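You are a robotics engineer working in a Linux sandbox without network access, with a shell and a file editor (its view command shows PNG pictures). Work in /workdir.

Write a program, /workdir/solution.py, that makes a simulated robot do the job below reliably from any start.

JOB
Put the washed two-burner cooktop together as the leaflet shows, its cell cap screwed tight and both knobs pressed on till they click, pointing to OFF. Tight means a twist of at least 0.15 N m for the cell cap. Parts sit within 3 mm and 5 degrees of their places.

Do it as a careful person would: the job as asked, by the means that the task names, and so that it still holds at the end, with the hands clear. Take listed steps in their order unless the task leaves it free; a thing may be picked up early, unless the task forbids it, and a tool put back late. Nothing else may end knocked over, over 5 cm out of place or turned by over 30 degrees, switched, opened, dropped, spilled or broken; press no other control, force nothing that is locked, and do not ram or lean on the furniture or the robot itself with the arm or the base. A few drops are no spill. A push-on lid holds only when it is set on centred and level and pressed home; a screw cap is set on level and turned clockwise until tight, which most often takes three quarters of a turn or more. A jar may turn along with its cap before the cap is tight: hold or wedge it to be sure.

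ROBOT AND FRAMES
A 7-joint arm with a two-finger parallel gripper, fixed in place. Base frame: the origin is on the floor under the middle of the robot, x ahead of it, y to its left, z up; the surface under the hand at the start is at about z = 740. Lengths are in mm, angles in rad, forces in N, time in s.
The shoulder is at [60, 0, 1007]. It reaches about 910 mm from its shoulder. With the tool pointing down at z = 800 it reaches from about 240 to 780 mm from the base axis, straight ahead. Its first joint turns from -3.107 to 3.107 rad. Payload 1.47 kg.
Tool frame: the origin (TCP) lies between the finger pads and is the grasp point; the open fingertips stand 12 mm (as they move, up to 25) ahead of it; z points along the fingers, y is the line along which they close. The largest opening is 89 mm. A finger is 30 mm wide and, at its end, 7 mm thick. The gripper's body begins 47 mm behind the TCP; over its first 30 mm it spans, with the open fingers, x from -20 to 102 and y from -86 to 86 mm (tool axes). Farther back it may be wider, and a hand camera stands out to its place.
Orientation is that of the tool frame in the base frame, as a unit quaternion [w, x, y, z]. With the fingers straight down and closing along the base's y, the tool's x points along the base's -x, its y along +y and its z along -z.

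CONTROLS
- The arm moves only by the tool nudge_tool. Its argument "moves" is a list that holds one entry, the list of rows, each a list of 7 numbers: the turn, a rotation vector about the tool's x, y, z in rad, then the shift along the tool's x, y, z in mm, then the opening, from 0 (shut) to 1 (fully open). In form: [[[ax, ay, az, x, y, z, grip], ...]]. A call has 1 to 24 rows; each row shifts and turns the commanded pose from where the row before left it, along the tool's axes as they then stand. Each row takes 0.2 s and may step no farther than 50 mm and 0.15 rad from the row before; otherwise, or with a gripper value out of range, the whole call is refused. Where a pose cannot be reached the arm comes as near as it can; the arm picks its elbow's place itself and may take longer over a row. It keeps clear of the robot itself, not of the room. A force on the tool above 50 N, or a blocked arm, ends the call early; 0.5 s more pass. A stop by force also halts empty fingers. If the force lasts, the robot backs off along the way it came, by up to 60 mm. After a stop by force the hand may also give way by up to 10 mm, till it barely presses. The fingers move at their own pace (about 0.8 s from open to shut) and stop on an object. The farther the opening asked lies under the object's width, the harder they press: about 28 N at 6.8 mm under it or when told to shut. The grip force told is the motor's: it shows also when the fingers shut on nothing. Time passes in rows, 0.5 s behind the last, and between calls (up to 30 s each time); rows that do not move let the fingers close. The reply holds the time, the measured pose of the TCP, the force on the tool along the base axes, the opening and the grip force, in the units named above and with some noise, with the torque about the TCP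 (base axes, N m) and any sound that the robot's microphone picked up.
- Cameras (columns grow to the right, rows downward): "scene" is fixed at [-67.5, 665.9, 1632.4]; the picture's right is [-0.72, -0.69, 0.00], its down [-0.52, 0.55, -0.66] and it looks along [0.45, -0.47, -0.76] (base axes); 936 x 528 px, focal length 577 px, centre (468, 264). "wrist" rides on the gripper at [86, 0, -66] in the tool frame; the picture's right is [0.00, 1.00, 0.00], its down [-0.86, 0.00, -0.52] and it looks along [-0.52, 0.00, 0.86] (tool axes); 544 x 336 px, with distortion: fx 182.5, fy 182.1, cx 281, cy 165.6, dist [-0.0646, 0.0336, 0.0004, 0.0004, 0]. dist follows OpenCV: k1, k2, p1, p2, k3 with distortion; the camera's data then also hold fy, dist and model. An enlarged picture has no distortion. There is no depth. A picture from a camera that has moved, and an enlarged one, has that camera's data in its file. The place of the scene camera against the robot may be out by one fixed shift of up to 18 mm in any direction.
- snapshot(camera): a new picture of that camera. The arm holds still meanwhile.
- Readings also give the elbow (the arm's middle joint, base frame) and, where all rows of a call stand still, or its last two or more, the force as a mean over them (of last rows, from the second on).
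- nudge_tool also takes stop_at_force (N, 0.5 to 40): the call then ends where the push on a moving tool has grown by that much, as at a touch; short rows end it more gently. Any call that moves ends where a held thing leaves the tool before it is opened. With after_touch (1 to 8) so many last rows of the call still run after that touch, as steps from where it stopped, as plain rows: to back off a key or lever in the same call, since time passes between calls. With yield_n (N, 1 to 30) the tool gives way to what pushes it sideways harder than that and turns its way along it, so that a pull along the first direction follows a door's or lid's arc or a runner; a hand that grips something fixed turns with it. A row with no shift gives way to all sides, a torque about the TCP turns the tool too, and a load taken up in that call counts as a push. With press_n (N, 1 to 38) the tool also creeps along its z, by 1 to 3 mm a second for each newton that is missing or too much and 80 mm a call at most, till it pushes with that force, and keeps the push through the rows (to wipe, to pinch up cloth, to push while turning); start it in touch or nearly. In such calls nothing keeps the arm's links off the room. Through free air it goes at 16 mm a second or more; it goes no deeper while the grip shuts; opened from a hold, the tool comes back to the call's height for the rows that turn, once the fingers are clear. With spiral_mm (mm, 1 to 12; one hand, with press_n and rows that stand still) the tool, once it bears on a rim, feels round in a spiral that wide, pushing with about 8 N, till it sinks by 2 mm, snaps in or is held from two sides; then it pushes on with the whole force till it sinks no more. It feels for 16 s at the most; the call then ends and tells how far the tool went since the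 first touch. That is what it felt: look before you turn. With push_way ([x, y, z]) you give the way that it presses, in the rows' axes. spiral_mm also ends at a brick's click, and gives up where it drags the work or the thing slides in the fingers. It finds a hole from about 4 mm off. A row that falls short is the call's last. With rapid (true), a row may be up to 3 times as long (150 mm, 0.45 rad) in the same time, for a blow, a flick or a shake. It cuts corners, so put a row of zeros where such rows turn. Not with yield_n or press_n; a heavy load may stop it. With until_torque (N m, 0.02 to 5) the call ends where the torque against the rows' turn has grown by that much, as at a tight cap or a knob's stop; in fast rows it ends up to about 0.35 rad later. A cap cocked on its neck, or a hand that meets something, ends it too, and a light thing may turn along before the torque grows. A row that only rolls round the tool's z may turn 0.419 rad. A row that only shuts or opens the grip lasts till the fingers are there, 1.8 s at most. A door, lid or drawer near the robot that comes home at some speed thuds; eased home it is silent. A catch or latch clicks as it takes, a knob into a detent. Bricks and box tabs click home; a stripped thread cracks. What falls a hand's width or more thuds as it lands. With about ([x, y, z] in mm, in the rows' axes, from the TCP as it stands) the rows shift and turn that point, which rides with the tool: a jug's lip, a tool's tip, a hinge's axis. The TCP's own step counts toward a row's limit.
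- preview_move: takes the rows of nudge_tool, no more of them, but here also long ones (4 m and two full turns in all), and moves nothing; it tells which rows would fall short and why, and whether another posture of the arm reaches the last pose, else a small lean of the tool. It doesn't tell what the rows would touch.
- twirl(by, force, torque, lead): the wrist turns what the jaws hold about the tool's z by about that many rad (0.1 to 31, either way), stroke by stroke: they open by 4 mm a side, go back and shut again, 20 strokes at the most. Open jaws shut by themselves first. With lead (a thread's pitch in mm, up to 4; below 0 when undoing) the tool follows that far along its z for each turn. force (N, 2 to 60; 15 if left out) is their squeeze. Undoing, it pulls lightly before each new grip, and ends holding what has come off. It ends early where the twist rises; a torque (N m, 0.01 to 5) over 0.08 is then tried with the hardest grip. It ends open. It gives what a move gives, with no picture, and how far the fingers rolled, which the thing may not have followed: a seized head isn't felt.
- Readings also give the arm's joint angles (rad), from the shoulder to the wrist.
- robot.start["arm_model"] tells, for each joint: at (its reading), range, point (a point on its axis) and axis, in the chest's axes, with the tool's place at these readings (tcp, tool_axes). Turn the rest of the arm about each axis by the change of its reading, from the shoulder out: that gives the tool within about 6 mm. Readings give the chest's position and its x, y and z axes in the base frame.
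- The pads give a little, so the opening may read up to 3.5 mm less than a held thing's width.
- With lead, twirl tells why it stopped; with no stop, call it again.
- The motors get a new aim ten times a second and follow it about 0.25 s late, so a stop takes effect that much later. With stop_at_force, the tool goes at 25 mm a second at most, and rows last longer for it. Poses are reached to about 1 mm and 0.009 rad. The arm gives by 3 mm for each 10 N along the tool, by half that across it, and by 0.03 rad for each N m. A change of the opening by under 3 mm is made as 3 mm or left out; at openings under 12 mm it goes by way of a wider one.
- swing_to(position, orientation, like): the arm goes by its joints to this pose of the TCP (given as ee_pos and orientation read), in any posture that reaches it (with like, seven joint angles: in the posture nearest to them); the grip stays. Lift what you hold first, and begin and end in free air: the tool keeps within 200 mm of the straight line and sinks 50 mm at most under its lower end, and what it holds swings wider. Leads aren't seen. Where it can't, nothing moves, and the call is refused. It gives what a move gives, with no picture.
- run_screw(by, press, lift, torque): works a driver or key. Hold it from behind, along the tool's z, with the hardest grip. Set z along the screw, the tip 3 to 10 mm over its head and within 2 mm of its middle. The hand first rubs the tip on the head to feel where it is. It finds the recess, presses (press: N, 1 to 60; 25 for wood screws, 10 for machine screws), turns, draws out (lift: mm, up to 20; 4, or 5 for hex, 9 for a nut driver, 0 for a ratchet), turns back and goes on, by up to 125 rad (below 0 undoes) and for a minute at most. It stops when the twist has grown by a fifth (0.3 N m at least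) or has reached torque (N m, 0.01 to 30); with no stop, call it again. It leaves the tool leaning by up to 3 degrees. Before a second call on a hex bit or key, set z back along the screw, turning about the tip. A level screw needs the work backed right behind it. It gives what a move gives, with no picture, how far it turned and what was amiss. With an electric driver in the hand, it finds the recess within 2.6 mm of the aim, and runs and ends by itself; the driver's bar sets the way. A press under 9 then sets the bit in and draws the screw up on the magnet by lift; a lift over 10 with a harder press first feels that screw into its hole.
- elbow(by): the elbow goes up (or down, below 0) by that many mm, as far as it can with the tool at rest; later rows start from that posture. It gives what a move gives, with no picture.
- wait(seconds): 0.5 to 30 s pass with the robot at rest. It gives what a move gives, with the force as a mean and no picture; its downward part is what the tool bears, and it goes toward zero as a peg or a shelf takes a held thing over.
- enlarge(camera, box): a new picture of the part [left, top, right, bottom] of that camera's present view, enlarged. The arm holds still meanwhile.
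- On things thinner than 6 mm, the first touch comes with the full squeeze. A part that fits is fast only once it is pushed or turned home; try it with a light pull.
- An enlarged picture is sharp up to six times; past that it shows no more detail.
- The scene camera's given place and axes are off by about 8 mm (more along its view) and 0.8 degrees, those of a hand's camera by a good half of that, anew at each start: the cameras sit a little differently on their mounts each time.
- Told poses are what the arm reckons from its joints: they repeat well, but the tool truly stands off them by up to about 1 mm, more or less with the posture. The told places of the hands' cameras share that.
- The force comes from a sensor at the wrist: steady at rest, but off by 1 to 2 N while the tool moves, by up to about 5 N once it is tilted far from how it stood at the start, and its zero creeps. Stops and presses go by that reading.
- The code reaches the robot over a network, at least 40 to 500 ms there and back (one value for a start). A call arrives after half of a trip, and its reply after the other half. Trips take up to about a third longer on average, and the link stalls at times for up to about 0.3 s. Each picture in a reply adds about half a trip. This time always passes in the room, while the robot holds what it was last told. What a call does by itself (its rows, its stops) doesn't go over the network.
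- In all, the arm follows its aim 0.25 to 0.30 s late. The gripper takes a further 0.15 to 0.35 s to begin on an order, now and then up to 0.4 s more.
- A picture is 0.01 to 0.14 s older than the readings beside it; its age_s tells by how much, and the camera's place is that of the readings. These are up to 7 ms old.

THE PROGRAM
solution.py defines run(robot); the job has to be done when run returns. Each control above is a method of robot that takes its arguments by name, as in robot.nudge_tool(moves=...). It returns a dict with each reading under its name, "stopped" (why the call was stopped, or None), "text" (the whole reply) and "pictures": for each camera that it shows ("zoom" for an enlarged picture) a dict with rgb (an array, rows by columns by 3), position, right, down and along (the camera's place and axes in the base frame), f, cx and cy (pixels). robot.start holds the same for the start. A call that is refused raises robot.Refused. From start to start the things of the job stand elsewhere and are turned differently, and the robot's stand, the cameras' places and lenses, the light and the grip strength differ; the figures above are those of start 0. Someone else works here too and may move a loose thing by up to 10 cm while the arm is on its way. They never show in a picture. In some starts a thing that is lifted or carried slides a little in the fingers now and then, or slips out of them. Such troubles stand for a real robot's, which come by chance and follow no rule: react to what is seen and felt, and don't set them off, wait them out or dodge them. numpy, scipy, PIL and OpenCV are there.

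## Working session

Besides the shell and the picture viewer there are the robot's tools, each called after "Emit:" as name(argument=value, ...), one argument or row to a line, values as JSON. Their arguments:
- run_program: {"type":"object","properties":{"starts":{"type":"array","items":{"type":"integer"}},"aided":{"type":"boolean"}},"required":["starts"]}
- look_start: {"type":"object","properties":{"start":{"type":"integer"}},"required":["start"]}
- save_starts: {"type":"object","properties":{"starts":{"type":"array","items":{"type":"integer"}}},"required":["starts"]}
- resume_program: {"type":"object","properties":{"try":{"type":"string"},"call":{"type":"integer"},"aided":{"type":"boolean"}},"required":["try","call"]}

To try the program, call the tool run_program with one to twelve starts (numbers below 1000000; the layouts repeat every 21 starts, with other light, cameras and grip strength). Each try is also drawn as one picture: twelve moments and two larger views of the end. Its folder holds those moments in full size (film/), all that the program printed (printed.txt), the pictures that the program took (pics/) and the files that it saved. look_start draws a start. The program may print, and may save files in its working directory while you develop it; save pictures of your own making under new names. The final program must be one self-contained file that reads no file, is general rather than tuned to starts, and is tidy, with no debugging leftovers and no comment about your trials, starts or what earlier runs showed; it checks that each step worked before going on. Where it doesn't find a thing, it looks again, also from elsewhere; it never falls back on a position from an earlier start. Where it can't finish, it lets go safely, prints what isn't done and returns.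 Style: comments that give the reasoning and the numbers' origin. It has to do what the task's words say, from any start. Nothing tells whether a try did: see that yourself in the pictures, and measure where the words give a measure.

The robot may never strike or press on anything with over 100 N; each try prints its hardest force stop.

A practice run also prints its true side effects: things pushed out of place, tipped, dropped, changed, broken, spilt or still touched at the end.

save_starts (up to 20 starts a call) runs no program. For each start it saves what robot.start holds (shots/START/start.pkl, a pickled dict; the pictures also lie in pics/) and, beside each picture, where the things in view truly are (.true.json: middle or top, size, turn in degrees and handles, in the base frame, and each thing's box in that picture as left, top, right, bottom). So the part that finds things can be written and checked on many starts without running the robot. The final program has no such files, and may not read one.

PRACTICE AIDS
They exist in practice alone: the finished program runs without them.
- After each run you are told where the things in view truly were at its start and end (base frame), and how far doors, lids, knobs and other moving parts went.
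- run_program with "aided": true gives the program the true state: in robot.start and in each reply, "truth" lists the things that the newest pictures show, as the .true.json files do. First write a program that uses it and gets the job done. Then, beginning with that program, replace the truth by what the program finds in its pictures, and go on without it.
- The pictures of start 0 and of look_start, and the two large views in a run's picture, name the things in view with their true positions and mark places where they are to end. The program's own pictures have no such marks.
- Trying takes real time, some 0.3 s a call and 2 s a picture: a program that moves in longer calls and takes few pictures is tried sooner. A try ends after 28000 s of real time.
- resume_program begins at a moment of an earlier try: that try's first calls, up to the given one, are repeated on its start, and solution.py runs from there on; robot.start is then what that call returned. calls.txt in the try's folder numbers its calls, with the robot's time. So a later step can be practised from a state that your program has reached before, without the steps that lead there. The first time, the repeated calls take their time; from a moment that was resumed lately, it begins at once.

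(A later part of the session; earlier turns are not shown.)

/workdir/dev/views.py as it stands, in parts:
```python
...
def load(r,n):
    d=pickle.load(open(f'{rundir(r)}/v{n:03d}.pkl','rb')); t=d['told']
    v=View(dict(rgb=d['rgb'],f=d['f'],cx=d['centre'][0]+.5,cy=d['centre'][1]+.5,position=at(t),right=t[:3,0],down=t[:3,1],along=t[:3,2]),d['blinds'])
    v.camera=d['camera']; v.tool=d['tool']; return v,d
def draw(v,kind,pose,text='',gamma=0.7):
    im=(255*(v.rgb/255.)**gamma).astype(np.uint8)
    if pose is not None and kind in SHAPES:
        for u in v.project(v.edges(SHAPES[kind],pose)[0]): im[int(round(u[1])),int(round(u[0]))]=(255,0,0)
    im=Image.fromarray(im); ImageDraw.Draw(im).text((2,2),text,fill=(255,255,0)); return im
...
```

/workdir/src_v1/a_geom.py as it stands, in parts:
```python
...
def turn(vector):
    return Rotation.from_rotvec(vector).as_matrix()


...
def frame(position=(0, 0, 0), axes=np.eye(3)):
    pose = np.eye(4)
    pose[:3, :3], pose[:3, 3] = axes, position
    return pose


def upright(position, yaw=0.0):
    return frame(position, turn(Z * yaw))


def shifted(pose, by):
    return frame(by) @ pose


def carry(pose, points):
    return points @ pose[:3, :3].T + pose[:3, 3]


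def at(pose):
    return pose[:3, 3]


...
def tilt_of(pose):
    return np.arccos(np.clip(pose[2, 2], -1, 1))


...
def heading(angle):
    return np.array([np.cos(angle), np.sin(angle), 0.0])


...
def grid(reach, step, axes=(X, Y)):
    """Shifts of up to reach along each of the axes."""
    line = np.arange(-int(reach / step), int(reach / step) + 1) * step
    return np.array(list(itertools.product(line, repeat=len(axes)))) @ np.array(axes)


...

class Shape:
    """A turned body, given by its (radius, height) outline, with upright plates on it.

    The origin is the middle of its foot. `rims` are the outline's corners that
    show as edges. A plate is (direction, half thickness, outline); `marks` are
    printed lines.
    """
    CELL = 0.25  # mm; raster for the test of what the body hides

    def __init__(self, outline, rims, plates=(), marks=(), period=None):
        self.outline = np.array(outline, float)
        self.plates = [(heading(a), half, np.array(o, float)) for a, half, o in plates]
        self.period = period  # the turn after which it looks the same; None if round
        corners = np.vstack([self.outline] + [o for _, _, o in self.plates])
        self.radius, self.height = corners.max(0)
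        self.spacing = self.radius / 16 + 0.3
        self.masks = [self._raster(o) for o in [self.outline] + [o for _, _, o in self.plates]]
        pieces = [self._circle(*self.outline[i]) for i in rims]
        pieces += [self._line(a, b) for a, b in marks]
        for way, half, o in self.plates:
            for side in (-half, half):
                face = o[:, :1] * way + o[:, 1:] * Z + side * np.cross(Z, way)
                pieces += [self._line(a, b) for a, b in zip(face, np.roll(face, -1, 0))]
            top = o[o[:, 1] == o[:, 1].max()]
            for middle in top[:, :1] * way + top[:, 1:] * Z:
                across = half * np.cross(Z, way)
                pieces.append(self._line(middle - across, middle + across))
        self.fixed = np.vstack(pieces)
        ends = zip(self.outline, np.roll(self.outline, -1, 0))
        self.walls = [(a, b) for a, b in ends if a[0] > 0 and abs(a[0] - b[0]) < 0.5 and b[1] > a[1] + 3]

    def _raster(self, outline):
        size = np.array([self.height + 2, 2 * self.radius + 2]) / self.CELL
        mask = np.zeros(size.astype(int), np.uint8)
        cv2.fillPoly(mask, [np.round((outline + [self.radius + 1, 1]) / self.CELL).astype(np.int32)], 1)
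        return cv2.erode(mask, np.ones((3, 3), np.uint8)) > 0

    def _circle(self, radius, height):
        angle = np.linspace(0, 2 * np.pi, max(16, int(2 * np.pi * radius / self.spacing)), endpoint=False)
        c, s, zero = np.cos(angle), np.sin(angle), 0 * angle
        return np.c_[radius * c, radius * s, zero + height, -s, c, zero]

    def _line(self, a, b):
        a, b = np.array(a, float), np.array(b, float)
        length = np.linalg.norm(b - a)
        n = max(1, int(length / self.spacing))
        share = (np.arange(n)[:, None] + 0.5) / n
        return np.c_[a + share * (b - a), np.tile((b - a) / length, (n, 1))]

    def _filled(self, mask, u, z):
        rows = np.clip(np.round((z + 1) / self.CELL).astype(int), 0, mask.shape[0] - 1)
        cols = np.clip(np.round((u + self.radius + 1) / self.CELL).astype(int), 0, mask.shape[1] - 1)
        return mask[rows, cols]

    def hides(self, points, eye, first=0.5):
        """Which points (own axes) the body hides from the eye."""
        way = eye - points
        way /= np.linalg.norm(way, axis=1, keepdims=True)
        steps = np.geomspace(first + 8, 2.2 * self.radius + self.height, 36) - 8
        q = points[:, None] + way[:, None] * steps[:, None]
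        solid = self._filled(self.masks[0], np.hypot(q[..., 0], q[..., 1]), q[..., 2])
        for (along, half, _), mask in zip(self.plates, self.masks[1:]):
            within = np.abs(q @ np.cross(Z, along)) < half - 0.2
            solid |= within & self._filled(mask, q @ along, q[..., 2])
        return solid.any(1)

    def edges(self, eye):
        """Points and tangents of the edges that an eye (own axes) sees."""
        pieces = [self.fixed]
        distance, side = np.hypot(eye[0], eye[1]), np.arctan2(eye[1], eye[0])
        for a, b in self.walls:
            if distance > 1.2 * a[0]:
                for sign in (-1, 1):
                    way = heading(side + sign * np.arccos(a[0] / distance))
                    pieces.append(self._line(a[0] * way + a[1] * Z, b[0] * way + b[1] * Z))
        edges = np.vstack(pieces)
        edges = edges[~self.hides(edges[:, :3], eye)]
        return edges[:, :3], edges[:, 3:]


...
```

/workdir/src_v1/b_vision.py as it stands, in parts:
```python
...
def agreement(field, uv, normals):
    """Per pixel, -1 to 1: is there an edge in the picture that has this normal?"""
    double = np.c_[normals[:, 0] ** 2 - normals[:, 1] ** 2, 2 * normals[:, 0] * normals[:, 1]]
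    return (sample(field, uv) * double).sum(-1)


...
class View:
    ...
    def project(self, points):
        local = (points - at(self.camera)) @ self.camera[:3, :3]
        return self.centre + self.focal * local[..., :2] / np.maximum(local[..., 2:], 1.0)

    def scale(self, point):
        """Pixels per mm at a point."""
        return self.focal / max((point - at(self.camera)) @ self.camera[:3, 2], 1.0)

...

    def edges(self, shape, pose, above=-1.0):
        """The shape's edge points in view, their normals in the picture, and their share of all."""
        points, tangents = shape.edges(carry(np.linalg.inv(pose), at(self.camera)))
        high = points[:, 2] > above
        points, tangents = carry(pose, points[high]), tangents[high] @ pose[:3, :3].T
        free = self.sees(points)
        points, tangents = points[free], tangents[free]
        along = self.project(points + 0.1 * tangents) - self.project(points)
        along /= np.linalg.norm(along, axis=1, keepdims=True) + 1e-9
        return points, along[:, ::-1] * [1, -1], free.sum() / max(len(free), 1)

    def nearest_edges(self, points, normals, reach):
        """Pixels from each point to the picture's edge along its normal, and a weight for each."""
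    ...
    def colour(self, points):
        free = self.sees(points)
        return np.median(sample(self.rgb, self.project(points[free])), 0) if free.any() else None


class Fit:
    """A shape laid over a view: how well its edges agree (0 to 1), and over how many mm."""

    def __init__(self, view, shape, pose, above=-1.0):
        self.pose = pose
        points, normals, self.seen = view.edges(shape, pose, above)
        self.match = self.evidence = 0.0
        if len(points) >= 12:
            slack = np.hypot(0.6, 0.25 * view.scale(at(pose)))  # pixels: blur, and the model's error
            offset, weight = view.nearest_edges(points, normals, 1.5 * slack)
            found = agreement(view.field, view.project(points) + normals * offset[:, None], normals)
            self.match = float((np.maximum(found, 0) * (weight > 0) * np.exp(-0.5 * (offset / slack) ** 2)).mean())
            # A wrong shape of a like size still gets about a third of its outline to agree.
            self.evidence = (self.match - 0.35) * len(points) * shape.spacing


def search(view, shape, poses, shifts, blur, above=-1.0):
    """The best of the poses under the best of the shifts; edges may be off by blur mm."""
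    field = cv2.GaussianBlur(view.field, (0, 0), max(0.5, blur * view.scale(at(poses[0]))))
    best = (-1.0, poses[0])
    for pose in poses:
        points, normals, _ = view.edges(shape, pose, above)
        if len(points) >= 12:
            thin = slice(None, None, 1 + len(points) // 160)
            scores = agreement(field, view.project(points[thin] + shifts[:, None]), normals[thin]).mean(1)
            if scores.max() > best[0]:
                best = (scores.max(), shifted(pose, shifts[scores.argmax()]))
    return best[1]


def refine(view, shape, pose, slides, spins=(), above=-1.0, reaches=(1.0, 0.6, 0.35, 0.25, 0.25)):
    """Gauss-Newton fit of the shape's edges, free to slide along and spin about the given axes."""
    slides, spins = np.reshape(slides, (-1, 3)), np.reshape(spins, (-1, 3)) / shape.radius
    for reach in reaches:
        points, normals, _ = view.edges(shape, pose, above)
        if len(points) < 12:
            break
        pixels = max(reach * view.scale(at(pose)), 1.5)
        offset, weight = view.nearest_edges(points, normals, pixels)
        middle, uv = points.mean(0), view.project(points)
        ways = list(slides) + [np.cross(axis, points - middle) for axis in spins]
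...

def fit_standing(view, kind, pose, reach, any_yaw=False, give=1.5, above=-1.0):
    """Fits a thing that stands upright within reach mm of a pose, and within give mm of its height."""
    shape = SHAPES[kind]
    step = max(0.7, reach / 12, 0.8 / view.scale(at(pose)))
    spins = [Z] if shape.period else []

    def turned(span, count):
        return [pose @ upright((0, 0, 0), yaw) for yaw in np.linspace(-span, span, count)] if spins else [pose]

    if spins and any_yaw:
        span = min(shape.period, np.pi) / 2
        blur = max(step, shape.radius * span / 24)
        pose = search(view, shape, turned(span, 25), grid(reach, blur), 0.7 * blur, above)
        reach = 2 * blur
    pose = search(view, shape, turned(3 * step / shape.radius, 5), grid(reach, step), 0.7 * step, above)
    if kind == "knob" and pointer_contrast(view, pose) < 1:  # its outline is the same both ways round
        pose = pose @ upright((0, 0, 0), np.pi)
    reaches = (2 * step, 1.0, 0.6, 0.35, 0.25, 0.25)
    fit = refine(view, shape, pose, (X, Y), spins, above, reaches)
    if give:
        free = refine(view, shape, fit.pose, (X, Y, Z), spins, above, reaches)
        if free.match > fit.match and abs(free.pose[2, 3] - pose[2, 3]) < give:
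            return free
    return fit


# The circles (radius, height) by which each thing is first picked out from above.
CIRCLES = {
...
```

View /tmp/m.png

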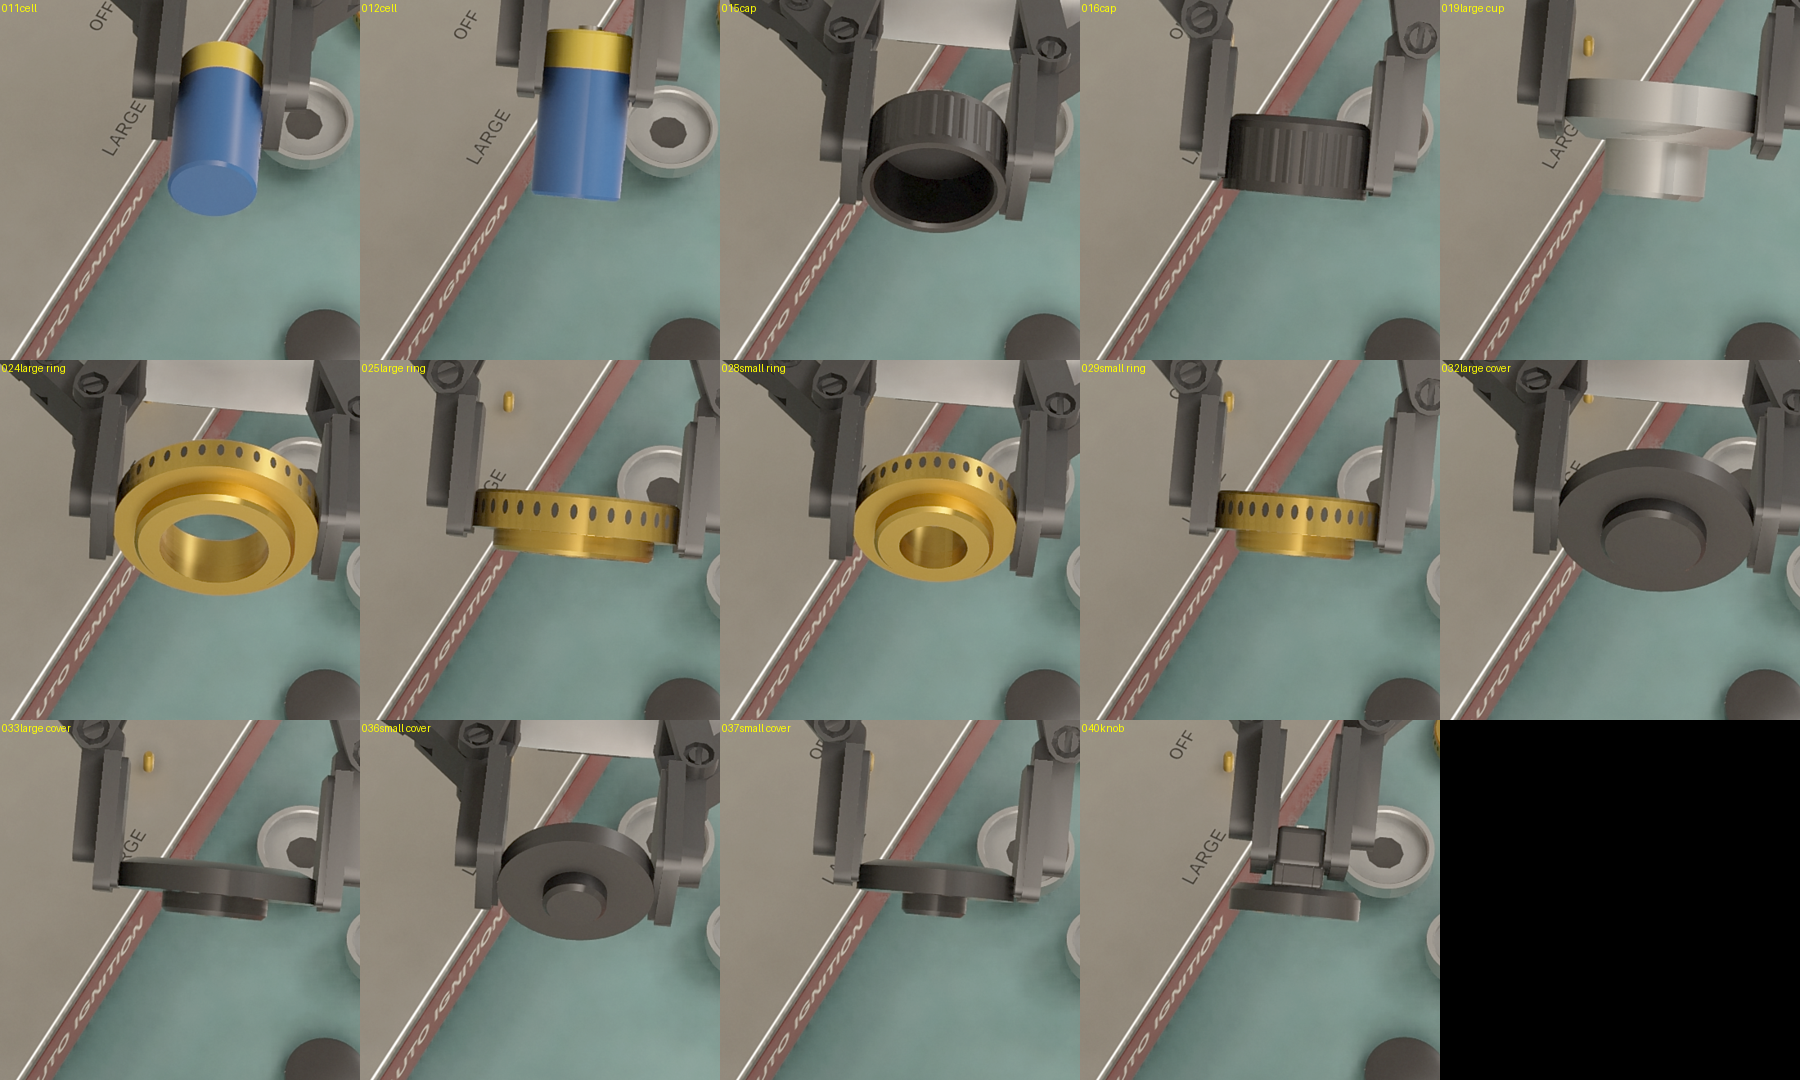

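```bash
cd /workdir && python3 - <<'E'
import re
s=open('src/a_geom.py').read()
a=s.index('class Shape:')
s=s[:a]+'''class Shape:
    """A turned body, given by its (radius, height) outline, with upright plates on it.

    The origin is the middle of its foot. `rims` are the outline's corners that
    show as edges from above, `under` those that show only from the side or
    from below. A plate is (direction, half thickness, outline); `marks` are
    printed lines.
    """
    CELL = 0.25  # mm; raster for the test of what the body hides

    def __init__(self, outline, rims, under=(), plates=(), marks=(), period=None):
        self.outline = np.array(outline, float)
        self.plates = [(heading(a), half, np.array(o, float)) for a, half, o in plates]
        self.period = period  # the turn after which it looks the same; None if round
        corners = np.vstack([self.outline] + [o for _, _, o in self.plates])
        self.radius, self.height = corners.max(0)
        self.middle = Z * self.height / 2
        self.spacing = self.radius / 16 + 0.3
        self.masks = [self._raster(o) for o in [self.outline] + [o for _, _, o in self.plates]]
        pieces = [self._circle(*self.outline[i]) for i in rims]
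        pieces += [self._line(a, b) for a, b in marks]
        for way, half, o in self.plates:
            for side in (-half, half):
                face = o[:, :1] * way + o[:, 1:] * Z + side * np.cross(Z, way)
                pieces += [self._line(a, b) for a, b in zip(face, np.roll(face, -1, 0))]
            top = o[o[:, 1] == o[:, 1].max()]
            for middle in top[:, :1] * way + top[:, 1:] * Z:
                across = half * np.cross(Z, way)
                pieces.append(self._line(middle - across, middle + across))
        self.upper = np.vstack(pieces)
        self.all_round = np.vstack(pieces + [self._circle(*self.outline[i]) for i in under])
        ends = zip(self.outline, np.roll(self.outline, -1, 0))
        self.walls = [(a, b) for a, b in ends if a[0] > 0 and b[1] > a[1] + 3]
        # Points on its outside, one for each cube of a quarter of its radius.
        points = np.vstack([self.all_round] + [self._circle(r, z) for r, z in self.outline])[:, :3]
        cubes = np.round(points / [self.radius / 4, self.radius / 4, 1])
        self.skin = points[np.unique(cubes, axis=0, return_index=True)[1]]

    def _raster(self, outline):
        size = np.array([self.height + 2, 2 * self.radius + 2]) / self.CELL
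        mask = np.zeros(size.astype(int), np.uint8)
        cv2.fillPoly(mask, [np.round((outline + [self.radius + 1, 1]) / self.CELL).astype(np.int32)], 1)
        return cv2.erode(mask, np.ones((3, 3), np.uint8)) > 0

    def _circle(self, radius, height):
        angle = np.linspace(0, 2 * np.pi, max(16, int(2 * np.pi * radius / self.spacing)), endpoint=False)
        c, s, zero = np.cos(angle), np.sin(angle), 0 * angle
        return np.c_[radius * c, radius * s, zero + height, -s, c, zero]

    def _line(self, a, b):
        a, b = np.array(a, float), np.array(b, float)
        length = np.linalg.norm(b - a)
        n = max(1, int(length / self.spacing))
        share = (np.arange(n)[:, None] + 0.5) / n
        return np.c_[a + share * (b - a), np.tile((b - a) / length, (n, 1))]

    def _filled(self, mask, u, z):
        rows = np.clip(np.round((z + 1) / self.CELL).astype(int), 0, mask.shape[0] - 1)
        cols = np.clip(np.round((u + self.radius + 1) / self.CELL).astype(int), 0, mask.shape[1] - 1)
        return mask[rows, cols]

    def hides(self, points, eye):
        """Which points (own axes) the body hides from the eye."""
        way = eye - points
        way /= np.linalg.norm(way, axis=1, keepdims=True)
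        steps = np.geomspace(8.5, 2.2 * self.radius + self.height, 36) - 8  # closest near the point
        q = points[:, None] + way[:, None] * steps[:, None]
        solid = self._filled(self.masks[0], np.hypot(q[..., 0], q[..., 1]), q[..., 2])
        for (along, half, _), mask in zip(self.plates, self.masks[1:]):
            within = np.abs(q @ np.cross(Z, along)) < half - 0.2
            solid |= within & self._filled(mask, q @ along, q[..., 2])
        return solid.any(1)

    def edges(self, eye, every=1):
        """Points and tangents of the edges that an eye (own axes) sees, its walls' outlines included."""
        distance, side = np.hypot(eye[0], eye[1]), np.arctan2(eye[1], eye[0])
        pieces = [self.upper if eye[2] > 0.6 * distance else self.all_round]
        for a, b in self.walls:
            level_radius = a[0] + (b[0] - a[0]) / (b[1] - a[1]) * (eye[2] - a[1])  # of its cone, at the eye
            if distance > 1.2 * abs(level_radius):
                for sign in (-1, 1):
                    way = heading(side + sign * np.arccos(level_radius / distance))
                    pieces.append(self._line(a[0] * way + a[1] * Z, b[0] * way + b[1] * Z))
        edges = np.vstack(pieces)[::every]
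        edges = edges[~self.hides(edges[:, :3], eye)]
        return edges[:, :3], edges[:, 3:]


# All outlines were measured on enlarged pictures, to about 0.2 mm.

def cup_shape(r, stem):
    return Shape([(0, 0), (stem, 0), (stem, 16), (stem + 4, 16), (r, 20), (r, 32), (r - 3, 32),
                  (r - 4, 31), (r - 4, 25), (stem - 4.3, 25), (0, 25)], rims=[4, 5, 6, 7, 9], under=[1, 2])


def ring_shape(r, bore):
    return Shape([(bore, 0), (r - 7.6, 0), (r - 6.4, 1.2), (r - 6.4, 6), (r, 6), (r, 16), (r - 1, 17),
                  (bore + 1, 17), (bore, 16)], rims=[4, 5, 6, 7, 8], under=[0, 1, 2, 3])


def cover_shape(r, spigot):
    return Shape([(0, 0), (spigot - 1.2, 0), (spigot, 1.2), (spigot, 6), (r, 6), (r, 13), (r / 2, 14.5), (0, 15)],
                 rims=[4, 5], under=[1, 2, 3])


def socket_shape(bore):
    return Shape([(bore, 0), (21, 0), (21, 16), (19, 18), (bore + 1.6, 18), (bore, 16.4)],
                 rims=[1, 2, 3, 4, 5])


PRONG = [(43, 66), (44, 60), (86, 53), (84, 14), (95.5, 10), (98, 52), (97, 66)]
POINTER = [(3, -1.7, 25.6), (16.1, -1.7, 25.6), (16.1, 1.7, 25.6), (3, 1.7, 25.6)]
SHAPES = {
    "cell": Shape([(0, 0), (13, 0), (13, 37), (13, 47), (12, 48), (3.5, 48), (3.5, 50), (0, 50)],
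                  rims=[1, 2, 3, 4, 6]),
    "cap": Shape([(19, 0), (21, 0), (21, 20), (19, 22), (0, 22), (0, 19), (17.5, 19), (17.5, 1.5)],
                 rims=[1, 2, 3], under=[0, 6, 7]),
    "drip ring": Shape([(21.8, 0), (72, 0), (80, 16), (77, 16.3), (69.6, 2), (25, 2), (24.3, 7.5), (21.8, 7.5)],
                       rims=[2, 3, 4, 6, 7], under=[0, 1]),
    "large cup": cup_shape(28, 15),
    "small cup": cup_shape(22, 11),
    "large ring": ring_shape(30, 16),
    "small ring": ring_shape(24, 10),
    "large cover": cover_shape(29, 15.6),
    "small cover": cover_shape(23, 9.6),
    "pot stand": Shape([(82, 0), (87, 0), (87, 14), (82, 14)], rims=[0, 1, 2, 3], period=np.pi / 2,
                       plates=[(k * np.pi / 2, 2.5, PRONG) for k in range(4)]),
    "knob": Shape([(0, 0), (19, 0.5), (19, 6.3), (17, 8.4), (0, 8.4)], rims=[1, 2, 3], period=2 * np.pi,
                  plates=[(0, 7, [(-17, 8.4), (17, 8.4), (17, 24.3), (-17, 24.3)])],
                  marks=list(zip(POINTER, POINTER[1:] + POINTER[:1]))),
    "large socket": socket_shape(15.4),
    "small socket": socket_shape(11.4),
    "holder": Shape([(13.6, 0), (17.2, 0), (17.2, 8), (16.2, 9), (14.6, 9), (13.6, 8)], rims=[1, 2, 3, 4, 5]),
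    "spindle": Shape([(0, 0), (3, 0), (3, 11.8), (2, 14), (0, 14)], rims=[1, 2, 3]),
}
'''
open('src/a_geom.py','w').write(s)

s=open('src/b_vision.py').read()
s=s.replace('''    def edges(self, shape, pose, above=-1.0):
        """The shape's edge points in view, their normals in the picture, and their share of all."""
        points, tangents = shape.edges(carry(np.linalg.inv(pose), at(self.camera)))''','''    def edges(self, shape, pose, above=-1.0, every=1):
        """The shape's edge points in view, their normals in the picture, and their share of all."""
        points, tangents = shape.edges(carry(np.linalg.inv(pose), at(self.camera)), every)''')
a=s.index('class Fit:'); b=s.index('# The circles (radius')
s=s[:a]+'''class Fit:
    """A shape laid over views: how well its edges agree (0 to 1), and over how many mm."""

    def __init__(self, views, shape, pose, above=-1.0):
        self.pose = pose
        self.match, self.evidence, self.seen = np.mean([self.judge(view, shape, above) for view in views], 0)

    def judge(self, view, shape, above):
        points, normals, seen = view.edges(shape, self.pose, above)
        if len(points) < 12:
            return 0.0, 0.0, seen
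        slack = np.hypot(0.6, 0.25 * view.scale(at(self.pose)))  # pixels: blur, and the model's error
        offset, weight = view.nearest_edges(points, normals, 1.5 * slack)
        found = agreement(view.field, view.project(points) + normals * offset[:, None], normals)
        match = (np.maximum(found, 0) * (weight > 0) * np.exp(-0.5 * (offset / slack) ** 2)).mean()
        # A wrong shape of a like size still gets about a third of its outline to agree.
        return match, (match - 0.35) * len(points) * shape.spacing, seen


def search(view, shape, poses, shifts, blur, above=-1.0, most=1):
    """The best few of the poses under the best of the shifts; edges may be off by blur mm."""
    field = cv2.GaussianBlur(view.field, (0, 0), max(0.5, blur * view.scale(at(poses[0]))))
    peaks = []
    for pose in poses:
        points, normals, _ = view.edges(shape, pose, above, every=1 + len(shape.upper) // 250)
        if len(points) >= 12:
            scores = agreement(field, view.project(points + shifts[:, None]), normals).mean(1)
            for _ in range(1 + most // len(poses)):
                best = scores.argmax()
                peaks.append((scores[best], shifted(pose, shifts[best])))
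                scores[np.linalg.norm(shifts - shifts[best], axis=1) < 3 * blur] = -1
    return [pose for _, pose in sorted(peaks, key=lambda peak: -peak[0])[:most]] or poses[:1]


def refine(views, shape, pose, slides, spins=(), above=-1.0, reach=1.5):
    """Gauss-Newton fit of the shape's edges, which are at first sought within reach mm.
    It is free to slide along and spin about the given axes."""
    slides, spins = np.reshape(slides, (-1, 3)), np.reshape(spins, (-1, 3)) / shape.radius
    for near in [reach, 0.7 * reach, 1.0, 0.6, 0.35, 0.25, 0.25]:
        middle, terms = carry(pose, shape.middle), []
        for view in views:
            points, normals, _ = view.edges(shape, pose, above)
            if len(points) >= 12:
                pixels = max(near * view.scale(middle), 1.5)
                offset, weight = view.nearest_edges(points, normals, pixels)
                ways, uv = [*slides, *(np.cross(axis, points - middle) for axis in spins)], view.project(points)
                slopes = [((view.project(points + 0.1 * way) - uv) * normals).sum(1) * 10 for way in ways]
                terms.append(np.column_stack([offset, weight, 0 * offset + 0.4 * pixels, *slopes]))
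        if not terms:
            break
        terms = np.vstack(terms)
        (offset, weight, spread), slopes = terms[:, :3].T, terms[:, 3:]
        step = np.zeros(slopes.shape[1])
        for _ in range(4):
            weighted = slopes.T * weight / (1 + ((offset - slopes @ step) / spread) ** 2)
            step = np.linalg.solve(weighted @ slopes + 0.3 * np.eye(len(step)), weighted @ offset)
        pose = shifted(spun(pose, step[len(slides):] @ spins, middle), step[:len(slides)] @ slides)
    return Fit(views, shape, pose, above)


def best_of(fits):
    return max(fits, key=lambda fit: fit.match)


def pointer_contrast(view, pose):
    """How many times brighter a knob's fin is where the white pointer should be than at its other end."""
    stripe = np.array([(x, 0, 25.5) for x in range(4, 15, 2)])
    ahead, behind = (view.colour(carry(pose, stripe * [sign, 1, 1])) for sign in (1, -1))
    return 1.0 if ahead is None or behind is None else (ahead.sum() + 30) / (behind.sum() + 30)


def fit_resting(view, kind, pose, reach, any_yaw=False, give=1.5, above=-1.0):
    """Fits a thing that rests within reach mm of a pose, tilted just so, within give mm of its height."""
    shape = SHAPES[kind]
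    step = max(0.7, reach / 12, 0.8 / view.scale(at(pose)))
    spins = [Z] if shape.period or tilt_of(pose) > 0.1 else []

    def turned(span, count):
        yaws = np.linspace(-span, span, count) if spins else [0]
        return [spun(pose, Z * yaw, carry(pose, shape.middle)) for yaw in yaws]

    if spins and any_yaw:
        span = min(shape.period, np.pi) / 2
        blur = max(step, shape.radius * span / 24)
        pose = search(view, shape, turned(span, 25), grid(reach, blur), 0.7 * blur, above)[0]
        reach = 2 * blur
    # Circles within circles agree in part at several places, so a few of those are followed up.
    starts = search(view, shape, turned(3 * step / shape.radius, 5), grid(reach, step), 0.7 * step, above,
                    most=4 if give else 1)
    fits = []
    for start in starts + [pose] * bool(give):
        if kind == "knob" and tilt_of(pose) < 0.5 and pointer_contrast(view, start) < 1:
            start = start @ upright((0, 0, 0), np.pi)  # its outline is the same both ways round
        fits.append(refine([view], shape, start, (X, Y), spins, above, 2 * step))
        if give:
            fits.append(refine([view], shape, fits[-1].pose, (X, Y, Z), spins, above, 2 * step))
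    return best_of(fit for fit in fits if abs(fit.pose[2, 3] - pose[2, 3]) <= give + 0.01)


def attitudes(kind):
    """Orientations that cover every way up, about 0.25 rad apart; the large rings cannot stand on edge."""
    shape = SHAPES[kind]
    large = shape.radius > 50
    step = 0.17 if large else 0.25
    rolls = np.arange(0, min(shape.period, np.pi) - 0.01, np.pi / (16 if large else 6)) if shape.period else [0]
    return [turn(heading(side) * tilt) @ turn(Z * roll)
            for tilt in (np.arange(0, 1.3, step) if large else np.linspace(0, np.pi, 13))
            for side in np.linspace(0, 2 * np.pi, 1 + int(2 * np.pi * np.sin(tilt) / step), endpoint=False)
            for roll in rolls]


def fit_tumbled(views, kind, point, reach):
    """Fits a thing that lies any way up, its middle within reach mm of the first view's sight
    line through a point. A second view tells how far along that line, and tilts from their mirror images."""
    shape, first = SHAPES[kind], views[0]
    step = shape.radius / 20 + 1.5
    poses = [frame(point - axes @ shape.middle, axes) for axes in attitudes(kind)]
    starts = search(first, shape, poses, grid(reach, step, first.camera[:3, :2].T), 0.7 * step, most=24)
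    fits = [refine([first], shape, start, (X, Y, Z), (X, Y, Z), reach=1.5 * step) for start in starts]
    if len(views) > 1:
        starts = [fit.pose for fit in sorted(fits, key=lambda fit: -fit.evidence)[:10]]
        fits = []
        for start in starts:
            ray = carry(start, shape.middle) - at(first.camera)
            start = search(views[1], shape, [start], grid(60, 1.5, [ray / np.linalg.norm(ray)]), 1.5)[0]
            fits.append(refine(views, shape, start, (X, Y, Z), (X, Y, Z), reach=step))
    return max(fits, key=lambda fit: fit.evidence)


'''+s[b:]
s=s.replace("fit_standing","fit_resting")
open('src/b_vision.py','w').write(s)
s=open('src/a_geom.py').read()
s=s.replace('''def carry(pose, points):''','''def spun(pose, vector, about):
    axes = turn(vector)
    return frame(about - axes @ about, axes) @ pose


def carry(pose, points):''')
open('src/a_geom.py','w').write(s)
for f in ['src/e_eyes.py','dev/remeasure.py']:
    s=open(f).read().replace("fit_standing","fit_resting"); open(f,'w').write(s)
E
python3 - <<'E'
exec(open('/workdir/dev/views.py').read().split("if __name__")[0])
import time
print({k:(len(s.skin),len(s.upper),len(attitudes(k))) for k,s in SHAPES.items()})
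ims=[]
for f in sorted(glob.glob('runs/015_start13/v*.pkl')):
    d=pickle.load(open(f,'rb'))
    if d['tag']=='under':
        v,d=load('015_start13',int(f[-7:-4])); k=d['kind']; t=time.time()
        fit=fit_tumbled([v],k,carry(d['pose'],SHAPES[k].middle),20)
        print(k,round(fit.match,2),round(fit.evidence),np.degrees(np.arccos(fit.pose[:3,2]@d['pose'][:3,2])).round(1),at(fit.pose)-at(d['pose']),round(time.time()-t,1))
        im=draw(v,k,fit.pose,gamma=.6).crop((468-180,264-180,468+180,264+180)); ims.append(im)
M=Image.new('RGB',(360*5,360*3))
for i,im in enumerate(ims): M.paste(im,((i%5)*360,(i//5)*360))
M.save('/tmp/m.png')
E
```

```text
{'cell': (146, 305, 198), 'cap': (154, 236, 198), 'drip ring': (106, 320, 159), 'large cup': (170, 351, 198), 'small cup': (184, 327, 198), 'large ring': (188, 350, 198), 'small ring': (182, 318, 198), 'large cover': (122, 172, 198), 'small cover': (114, 166, 198), 'pot stand': (160, 578, 1272), 'knob': (163, 397, 1188), 'large socket': (136, 362, 198), 'small socket': (136, 330, 198), 'holder': (136, 358, 198), 'spindle': (86, 101, 198)}
cell 0.65 107 179.3 [ 16.95 -60.59 -20.49] 1.3
cell 0.58 54 89.3 [-9.63  3.18 51.55] 1.3
cap 0.71 188 1.0 [ -3.44 -15.91  -8.79] 1.8
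cap 0.48 56 90.8 [-21.36 -18.88  41.76] 1.8
large cup 0.29 -23 60.7 [ -2.6    5.84 -12.81] 0.9
large ring 0.83 422 0.7 [ -3.48 -15.91  -9.44] 1.4
large ring 0.48 99 116.7 [15.27 18.61  5.39] 1.1
small ring 0.81 294 1.1 [ -3.27 -16.42 -10.02] 1.1
small ring 0.5 88 116.8 [18.01 16.23 -3.48] 1.1
large cover 0.73 199 0.3 [ -3.07 -16.17 -10.34] 1.2
large cover 0.48 60 116.8 [16.56 19.97  1.94] 1.1
small cover 0.77 162 0.8 [ -3.19 -16.53  -9.72] 1.1
small cover 0.44 31 116.8 [17.72 16.69 -3.26] 1.0
knob 0.48 46 115.9 [19.61  5.54 -8.21] 4.2
```

View /tmp/m.png

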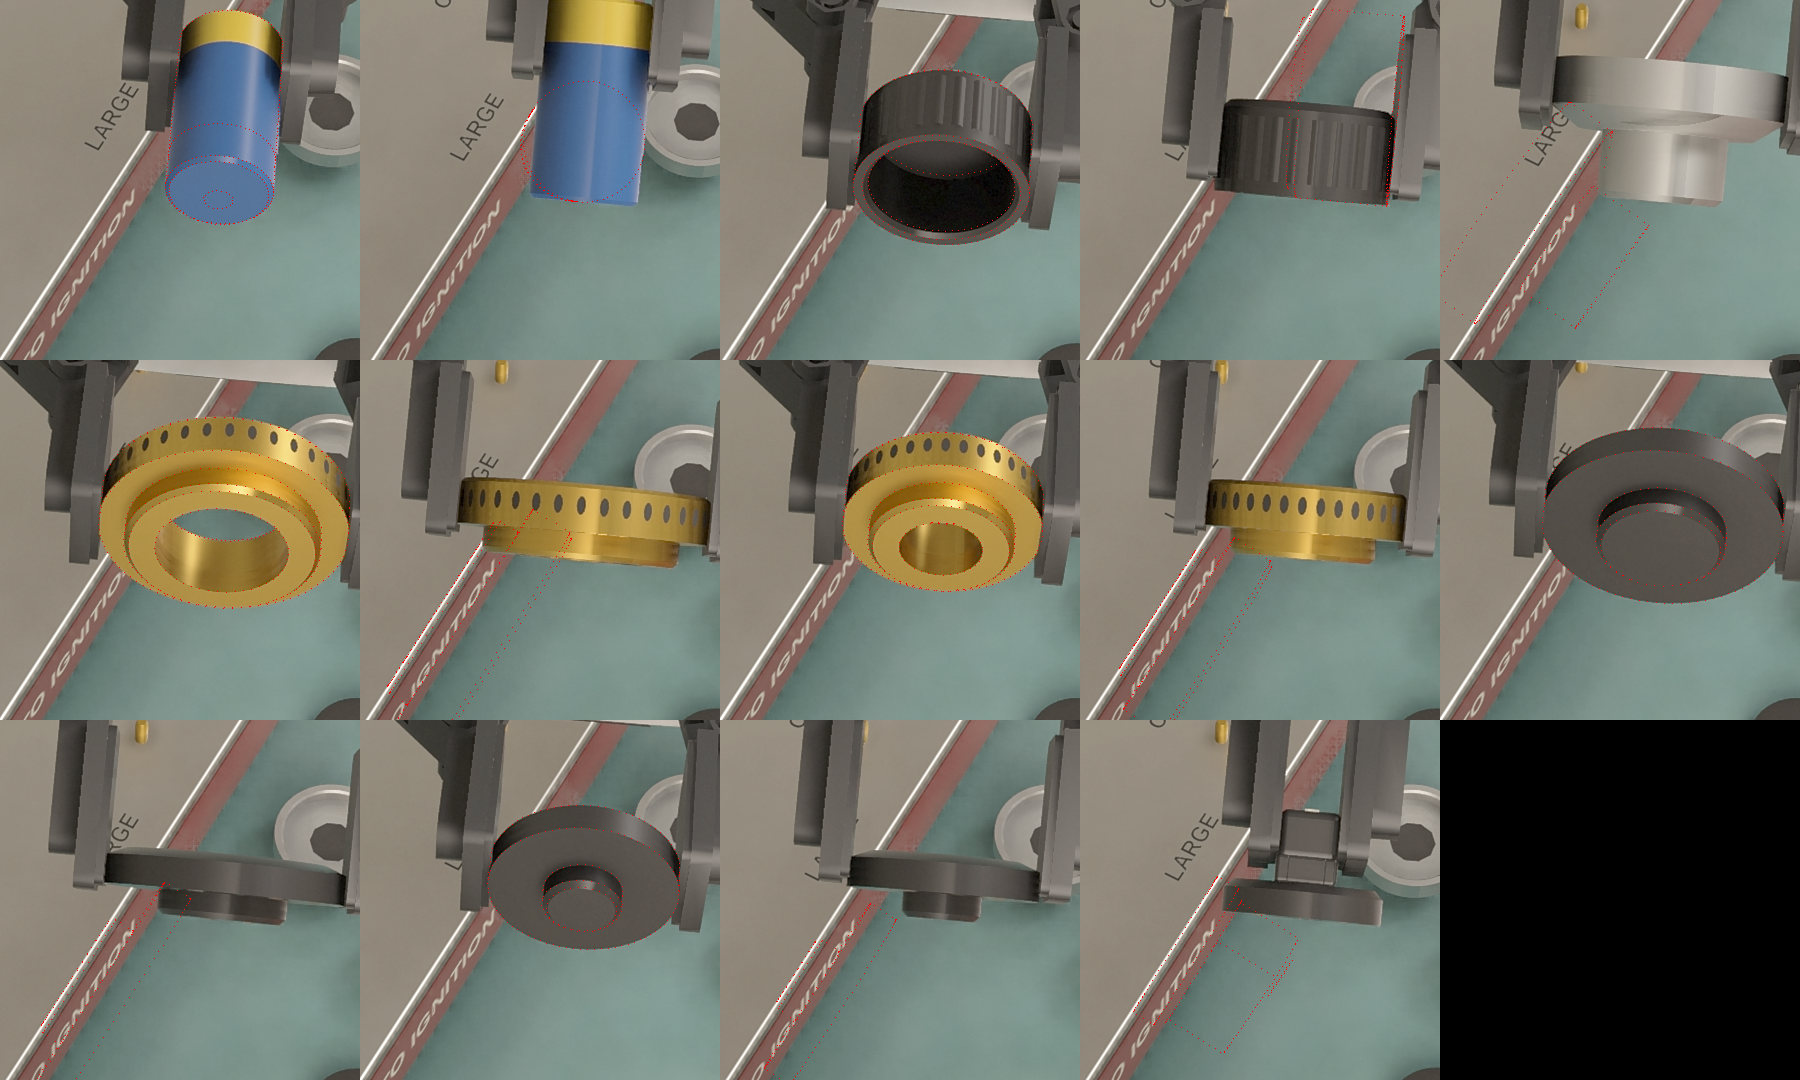

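```bash
cd /workdir && grep " 11[0-9]\.[0-9] s" runs/013_start4/calls.txt | tr '\n' ';'; cat > solution.py <<'E'
def run(robot):
    s = robot.start
    print(s["ee_pos"], s["force"], s["stopped"])
    r = robot.nudge_tool(moves=[[[0,0,0,0,0,0,0]]*3], press_n=10, spiral_mm=2.5, push_way=[0,0,1])
    print(r["text"]); print([k for k in r])
    r = robot.wait(seconds=0.5); print(r["ee_pos"], r["force"])
    r = robot.snapshot(camera="wrist")
    r = robot.enlarge(camera="wrist", box=[200,100,360,230])
E
```

```text
65 111.4 s nudge_tool;66 113.7 s nudge_tool;67 114.7 s nudge_tool;68 115.8 s wait;69 115.9 s enlarge;70 117.4 s nudge_tool;71 118.4 s nudge_tool;72 119.5 s nudge_tool;
```

Emit:
resume_program(
  try="013_start4",
  call=66,
)

```text
start 4: the program ran to its end; ended at 124 s after 4 calls; force stops 0; side effects: hob body is still touched; hob cell is still touched; picture: runs/016_start4/film.png
truly, at the start (base frame, mm): drip ring middle [746.0, 414.0, 748.0], turned 70.0 degrees; large burner cup middle [285.0, 38.0, 756.0], turned -147.0 degrees; large flame ring middle [207.0, 143.0, 748.0], turned 180.0 degrees; large flame cover middle [310.0, -244.0, 747.0], turned -112.0 degrees; pot stand middle [389.0, 451.0, 773.0], turned -91.0 degrees; drip ring middle [676.0, -457.0, 748.0], turned 134.0 degrees; small burner cup middle [257.0, -90.0, 756.0], turned -117.0 degrees; small flame ring middle [200.0, -169.0, 748.0], turned 79.0 degrees; small flame cover middle [317.0, 295.0, 747.0], turned -71.0 degrees; pot stand middle [329.0, -452.0, 773.0], turned -47.0 degrees; igniter cell middle [274.0, 600.0, 765.0], turned -175.0 degrees; control knob middle [352.0, 617.0, 753.0], turned -123.0 degrees; control knob middle [397.0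, -634.0, 753.0], turned 20.0 degrees; cell cap middle [256.0, -643.0, 751.0], turned 91.0 degrees; two-burner cooktop middle [515.0, -15.0, 786.0], turned -90.0 degrees
truly, at the end (base frame, mm): drip ring middle [746.0, 414.0, 748.0], turned 70.0 degrees; large burner cup middle [285.0, 38.0, 756.0], turned -147.0 degrees; large flame ring middle [207.0, 143.0, 748.0], turned 180.0 degrees; large flame cover middle [310.0, -244.0, 747.0], turned -112.0 degrees; pot stand middle [389.0, 451.0, 773.0], turned -91.0 degrees; drip ring middle [676.0, -457.0, 748.0], turned 134.0 degrees; small burner cup middle [257.0, -90.0, 756.0], turned -117.0 degrees; small flame ring middle [200.0, -169.0, 748.0], turned 79.0 degrees; small flame cover middle [317.0, 295.0, 747.0], turned -71.0 degrees; pot stand middle [329.0, -452.0, 773.0], turned -47.0 degrees; igniter cell middle [609.0, 0.0, 820.0], turned 112.0 degrees; control knob middle [352.0, 617.0, 753.0], turned -123.0 degrees; control knob middle [397.0, -634.0, 753.0], turned 20.0 degrees; cell cap middle [256.0, -643.0, 751.0], turned 91.0 degrees; two-burner cooktop middle [515.0, -15.0, 786.0], turned -90.0 degrees; leaflet middle [797.0, -19.0, 873.0], turned -92.0 degrees
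[610.2, 0.3, 876.0] [-0.3, 0.0, -0.6] stopped in row 8: the force on the tool changed by as much as was asked; the commanded pose now lies on the row's line, as far along as the tool got
time_s: 123.0
ee_pos: [607.6, 0.2, 849.0]
orientation: [0.0, 0.999, -0.024, 0.024]
force: [0.7, -0.2, 0.7]
mean force: [-0.95, 0.12, 5.88]
wrist_torque: [0.0, 0.0, 0.01]
gripper_width: 25.5
grasp_force: 27.9
joint angles: [0.209, 0.37, -0.227, 1.937, 0.113, 0.798, -0.03]
elbow: [212.8, 20.0, 1262.1]
joints allow a turn about the tool's z of: [3.665, -3.665]
the tool went since the first touch: [-2.6, 0.0, 0.2]
chest position: [-0.0, -0.1, 1006.9]
chest axes: [[1.0, 0.0, 0.0], [0.0, 1.0, 0.0], [0.0, 0.0, 1.0]]
stopped in row 3: it sank and bears again, or is held from two sides; the commanded pose is now the measured one
['stopped', 'text', 'time_s', 'ee_pos', 'orientation', 'force', 'mean force', 'wrist_torque', 'gripper_width', 'grasp_force', 'joint angles', 'elbow', "joints allow a turn about the tool's z of", 'the tool went since the first touch', 'chest position', 'chest axes', 'stopped in row 3', 'pictures']
[607.6, 0.2, 849.0] [0.5, -0.1, 0.3]
```

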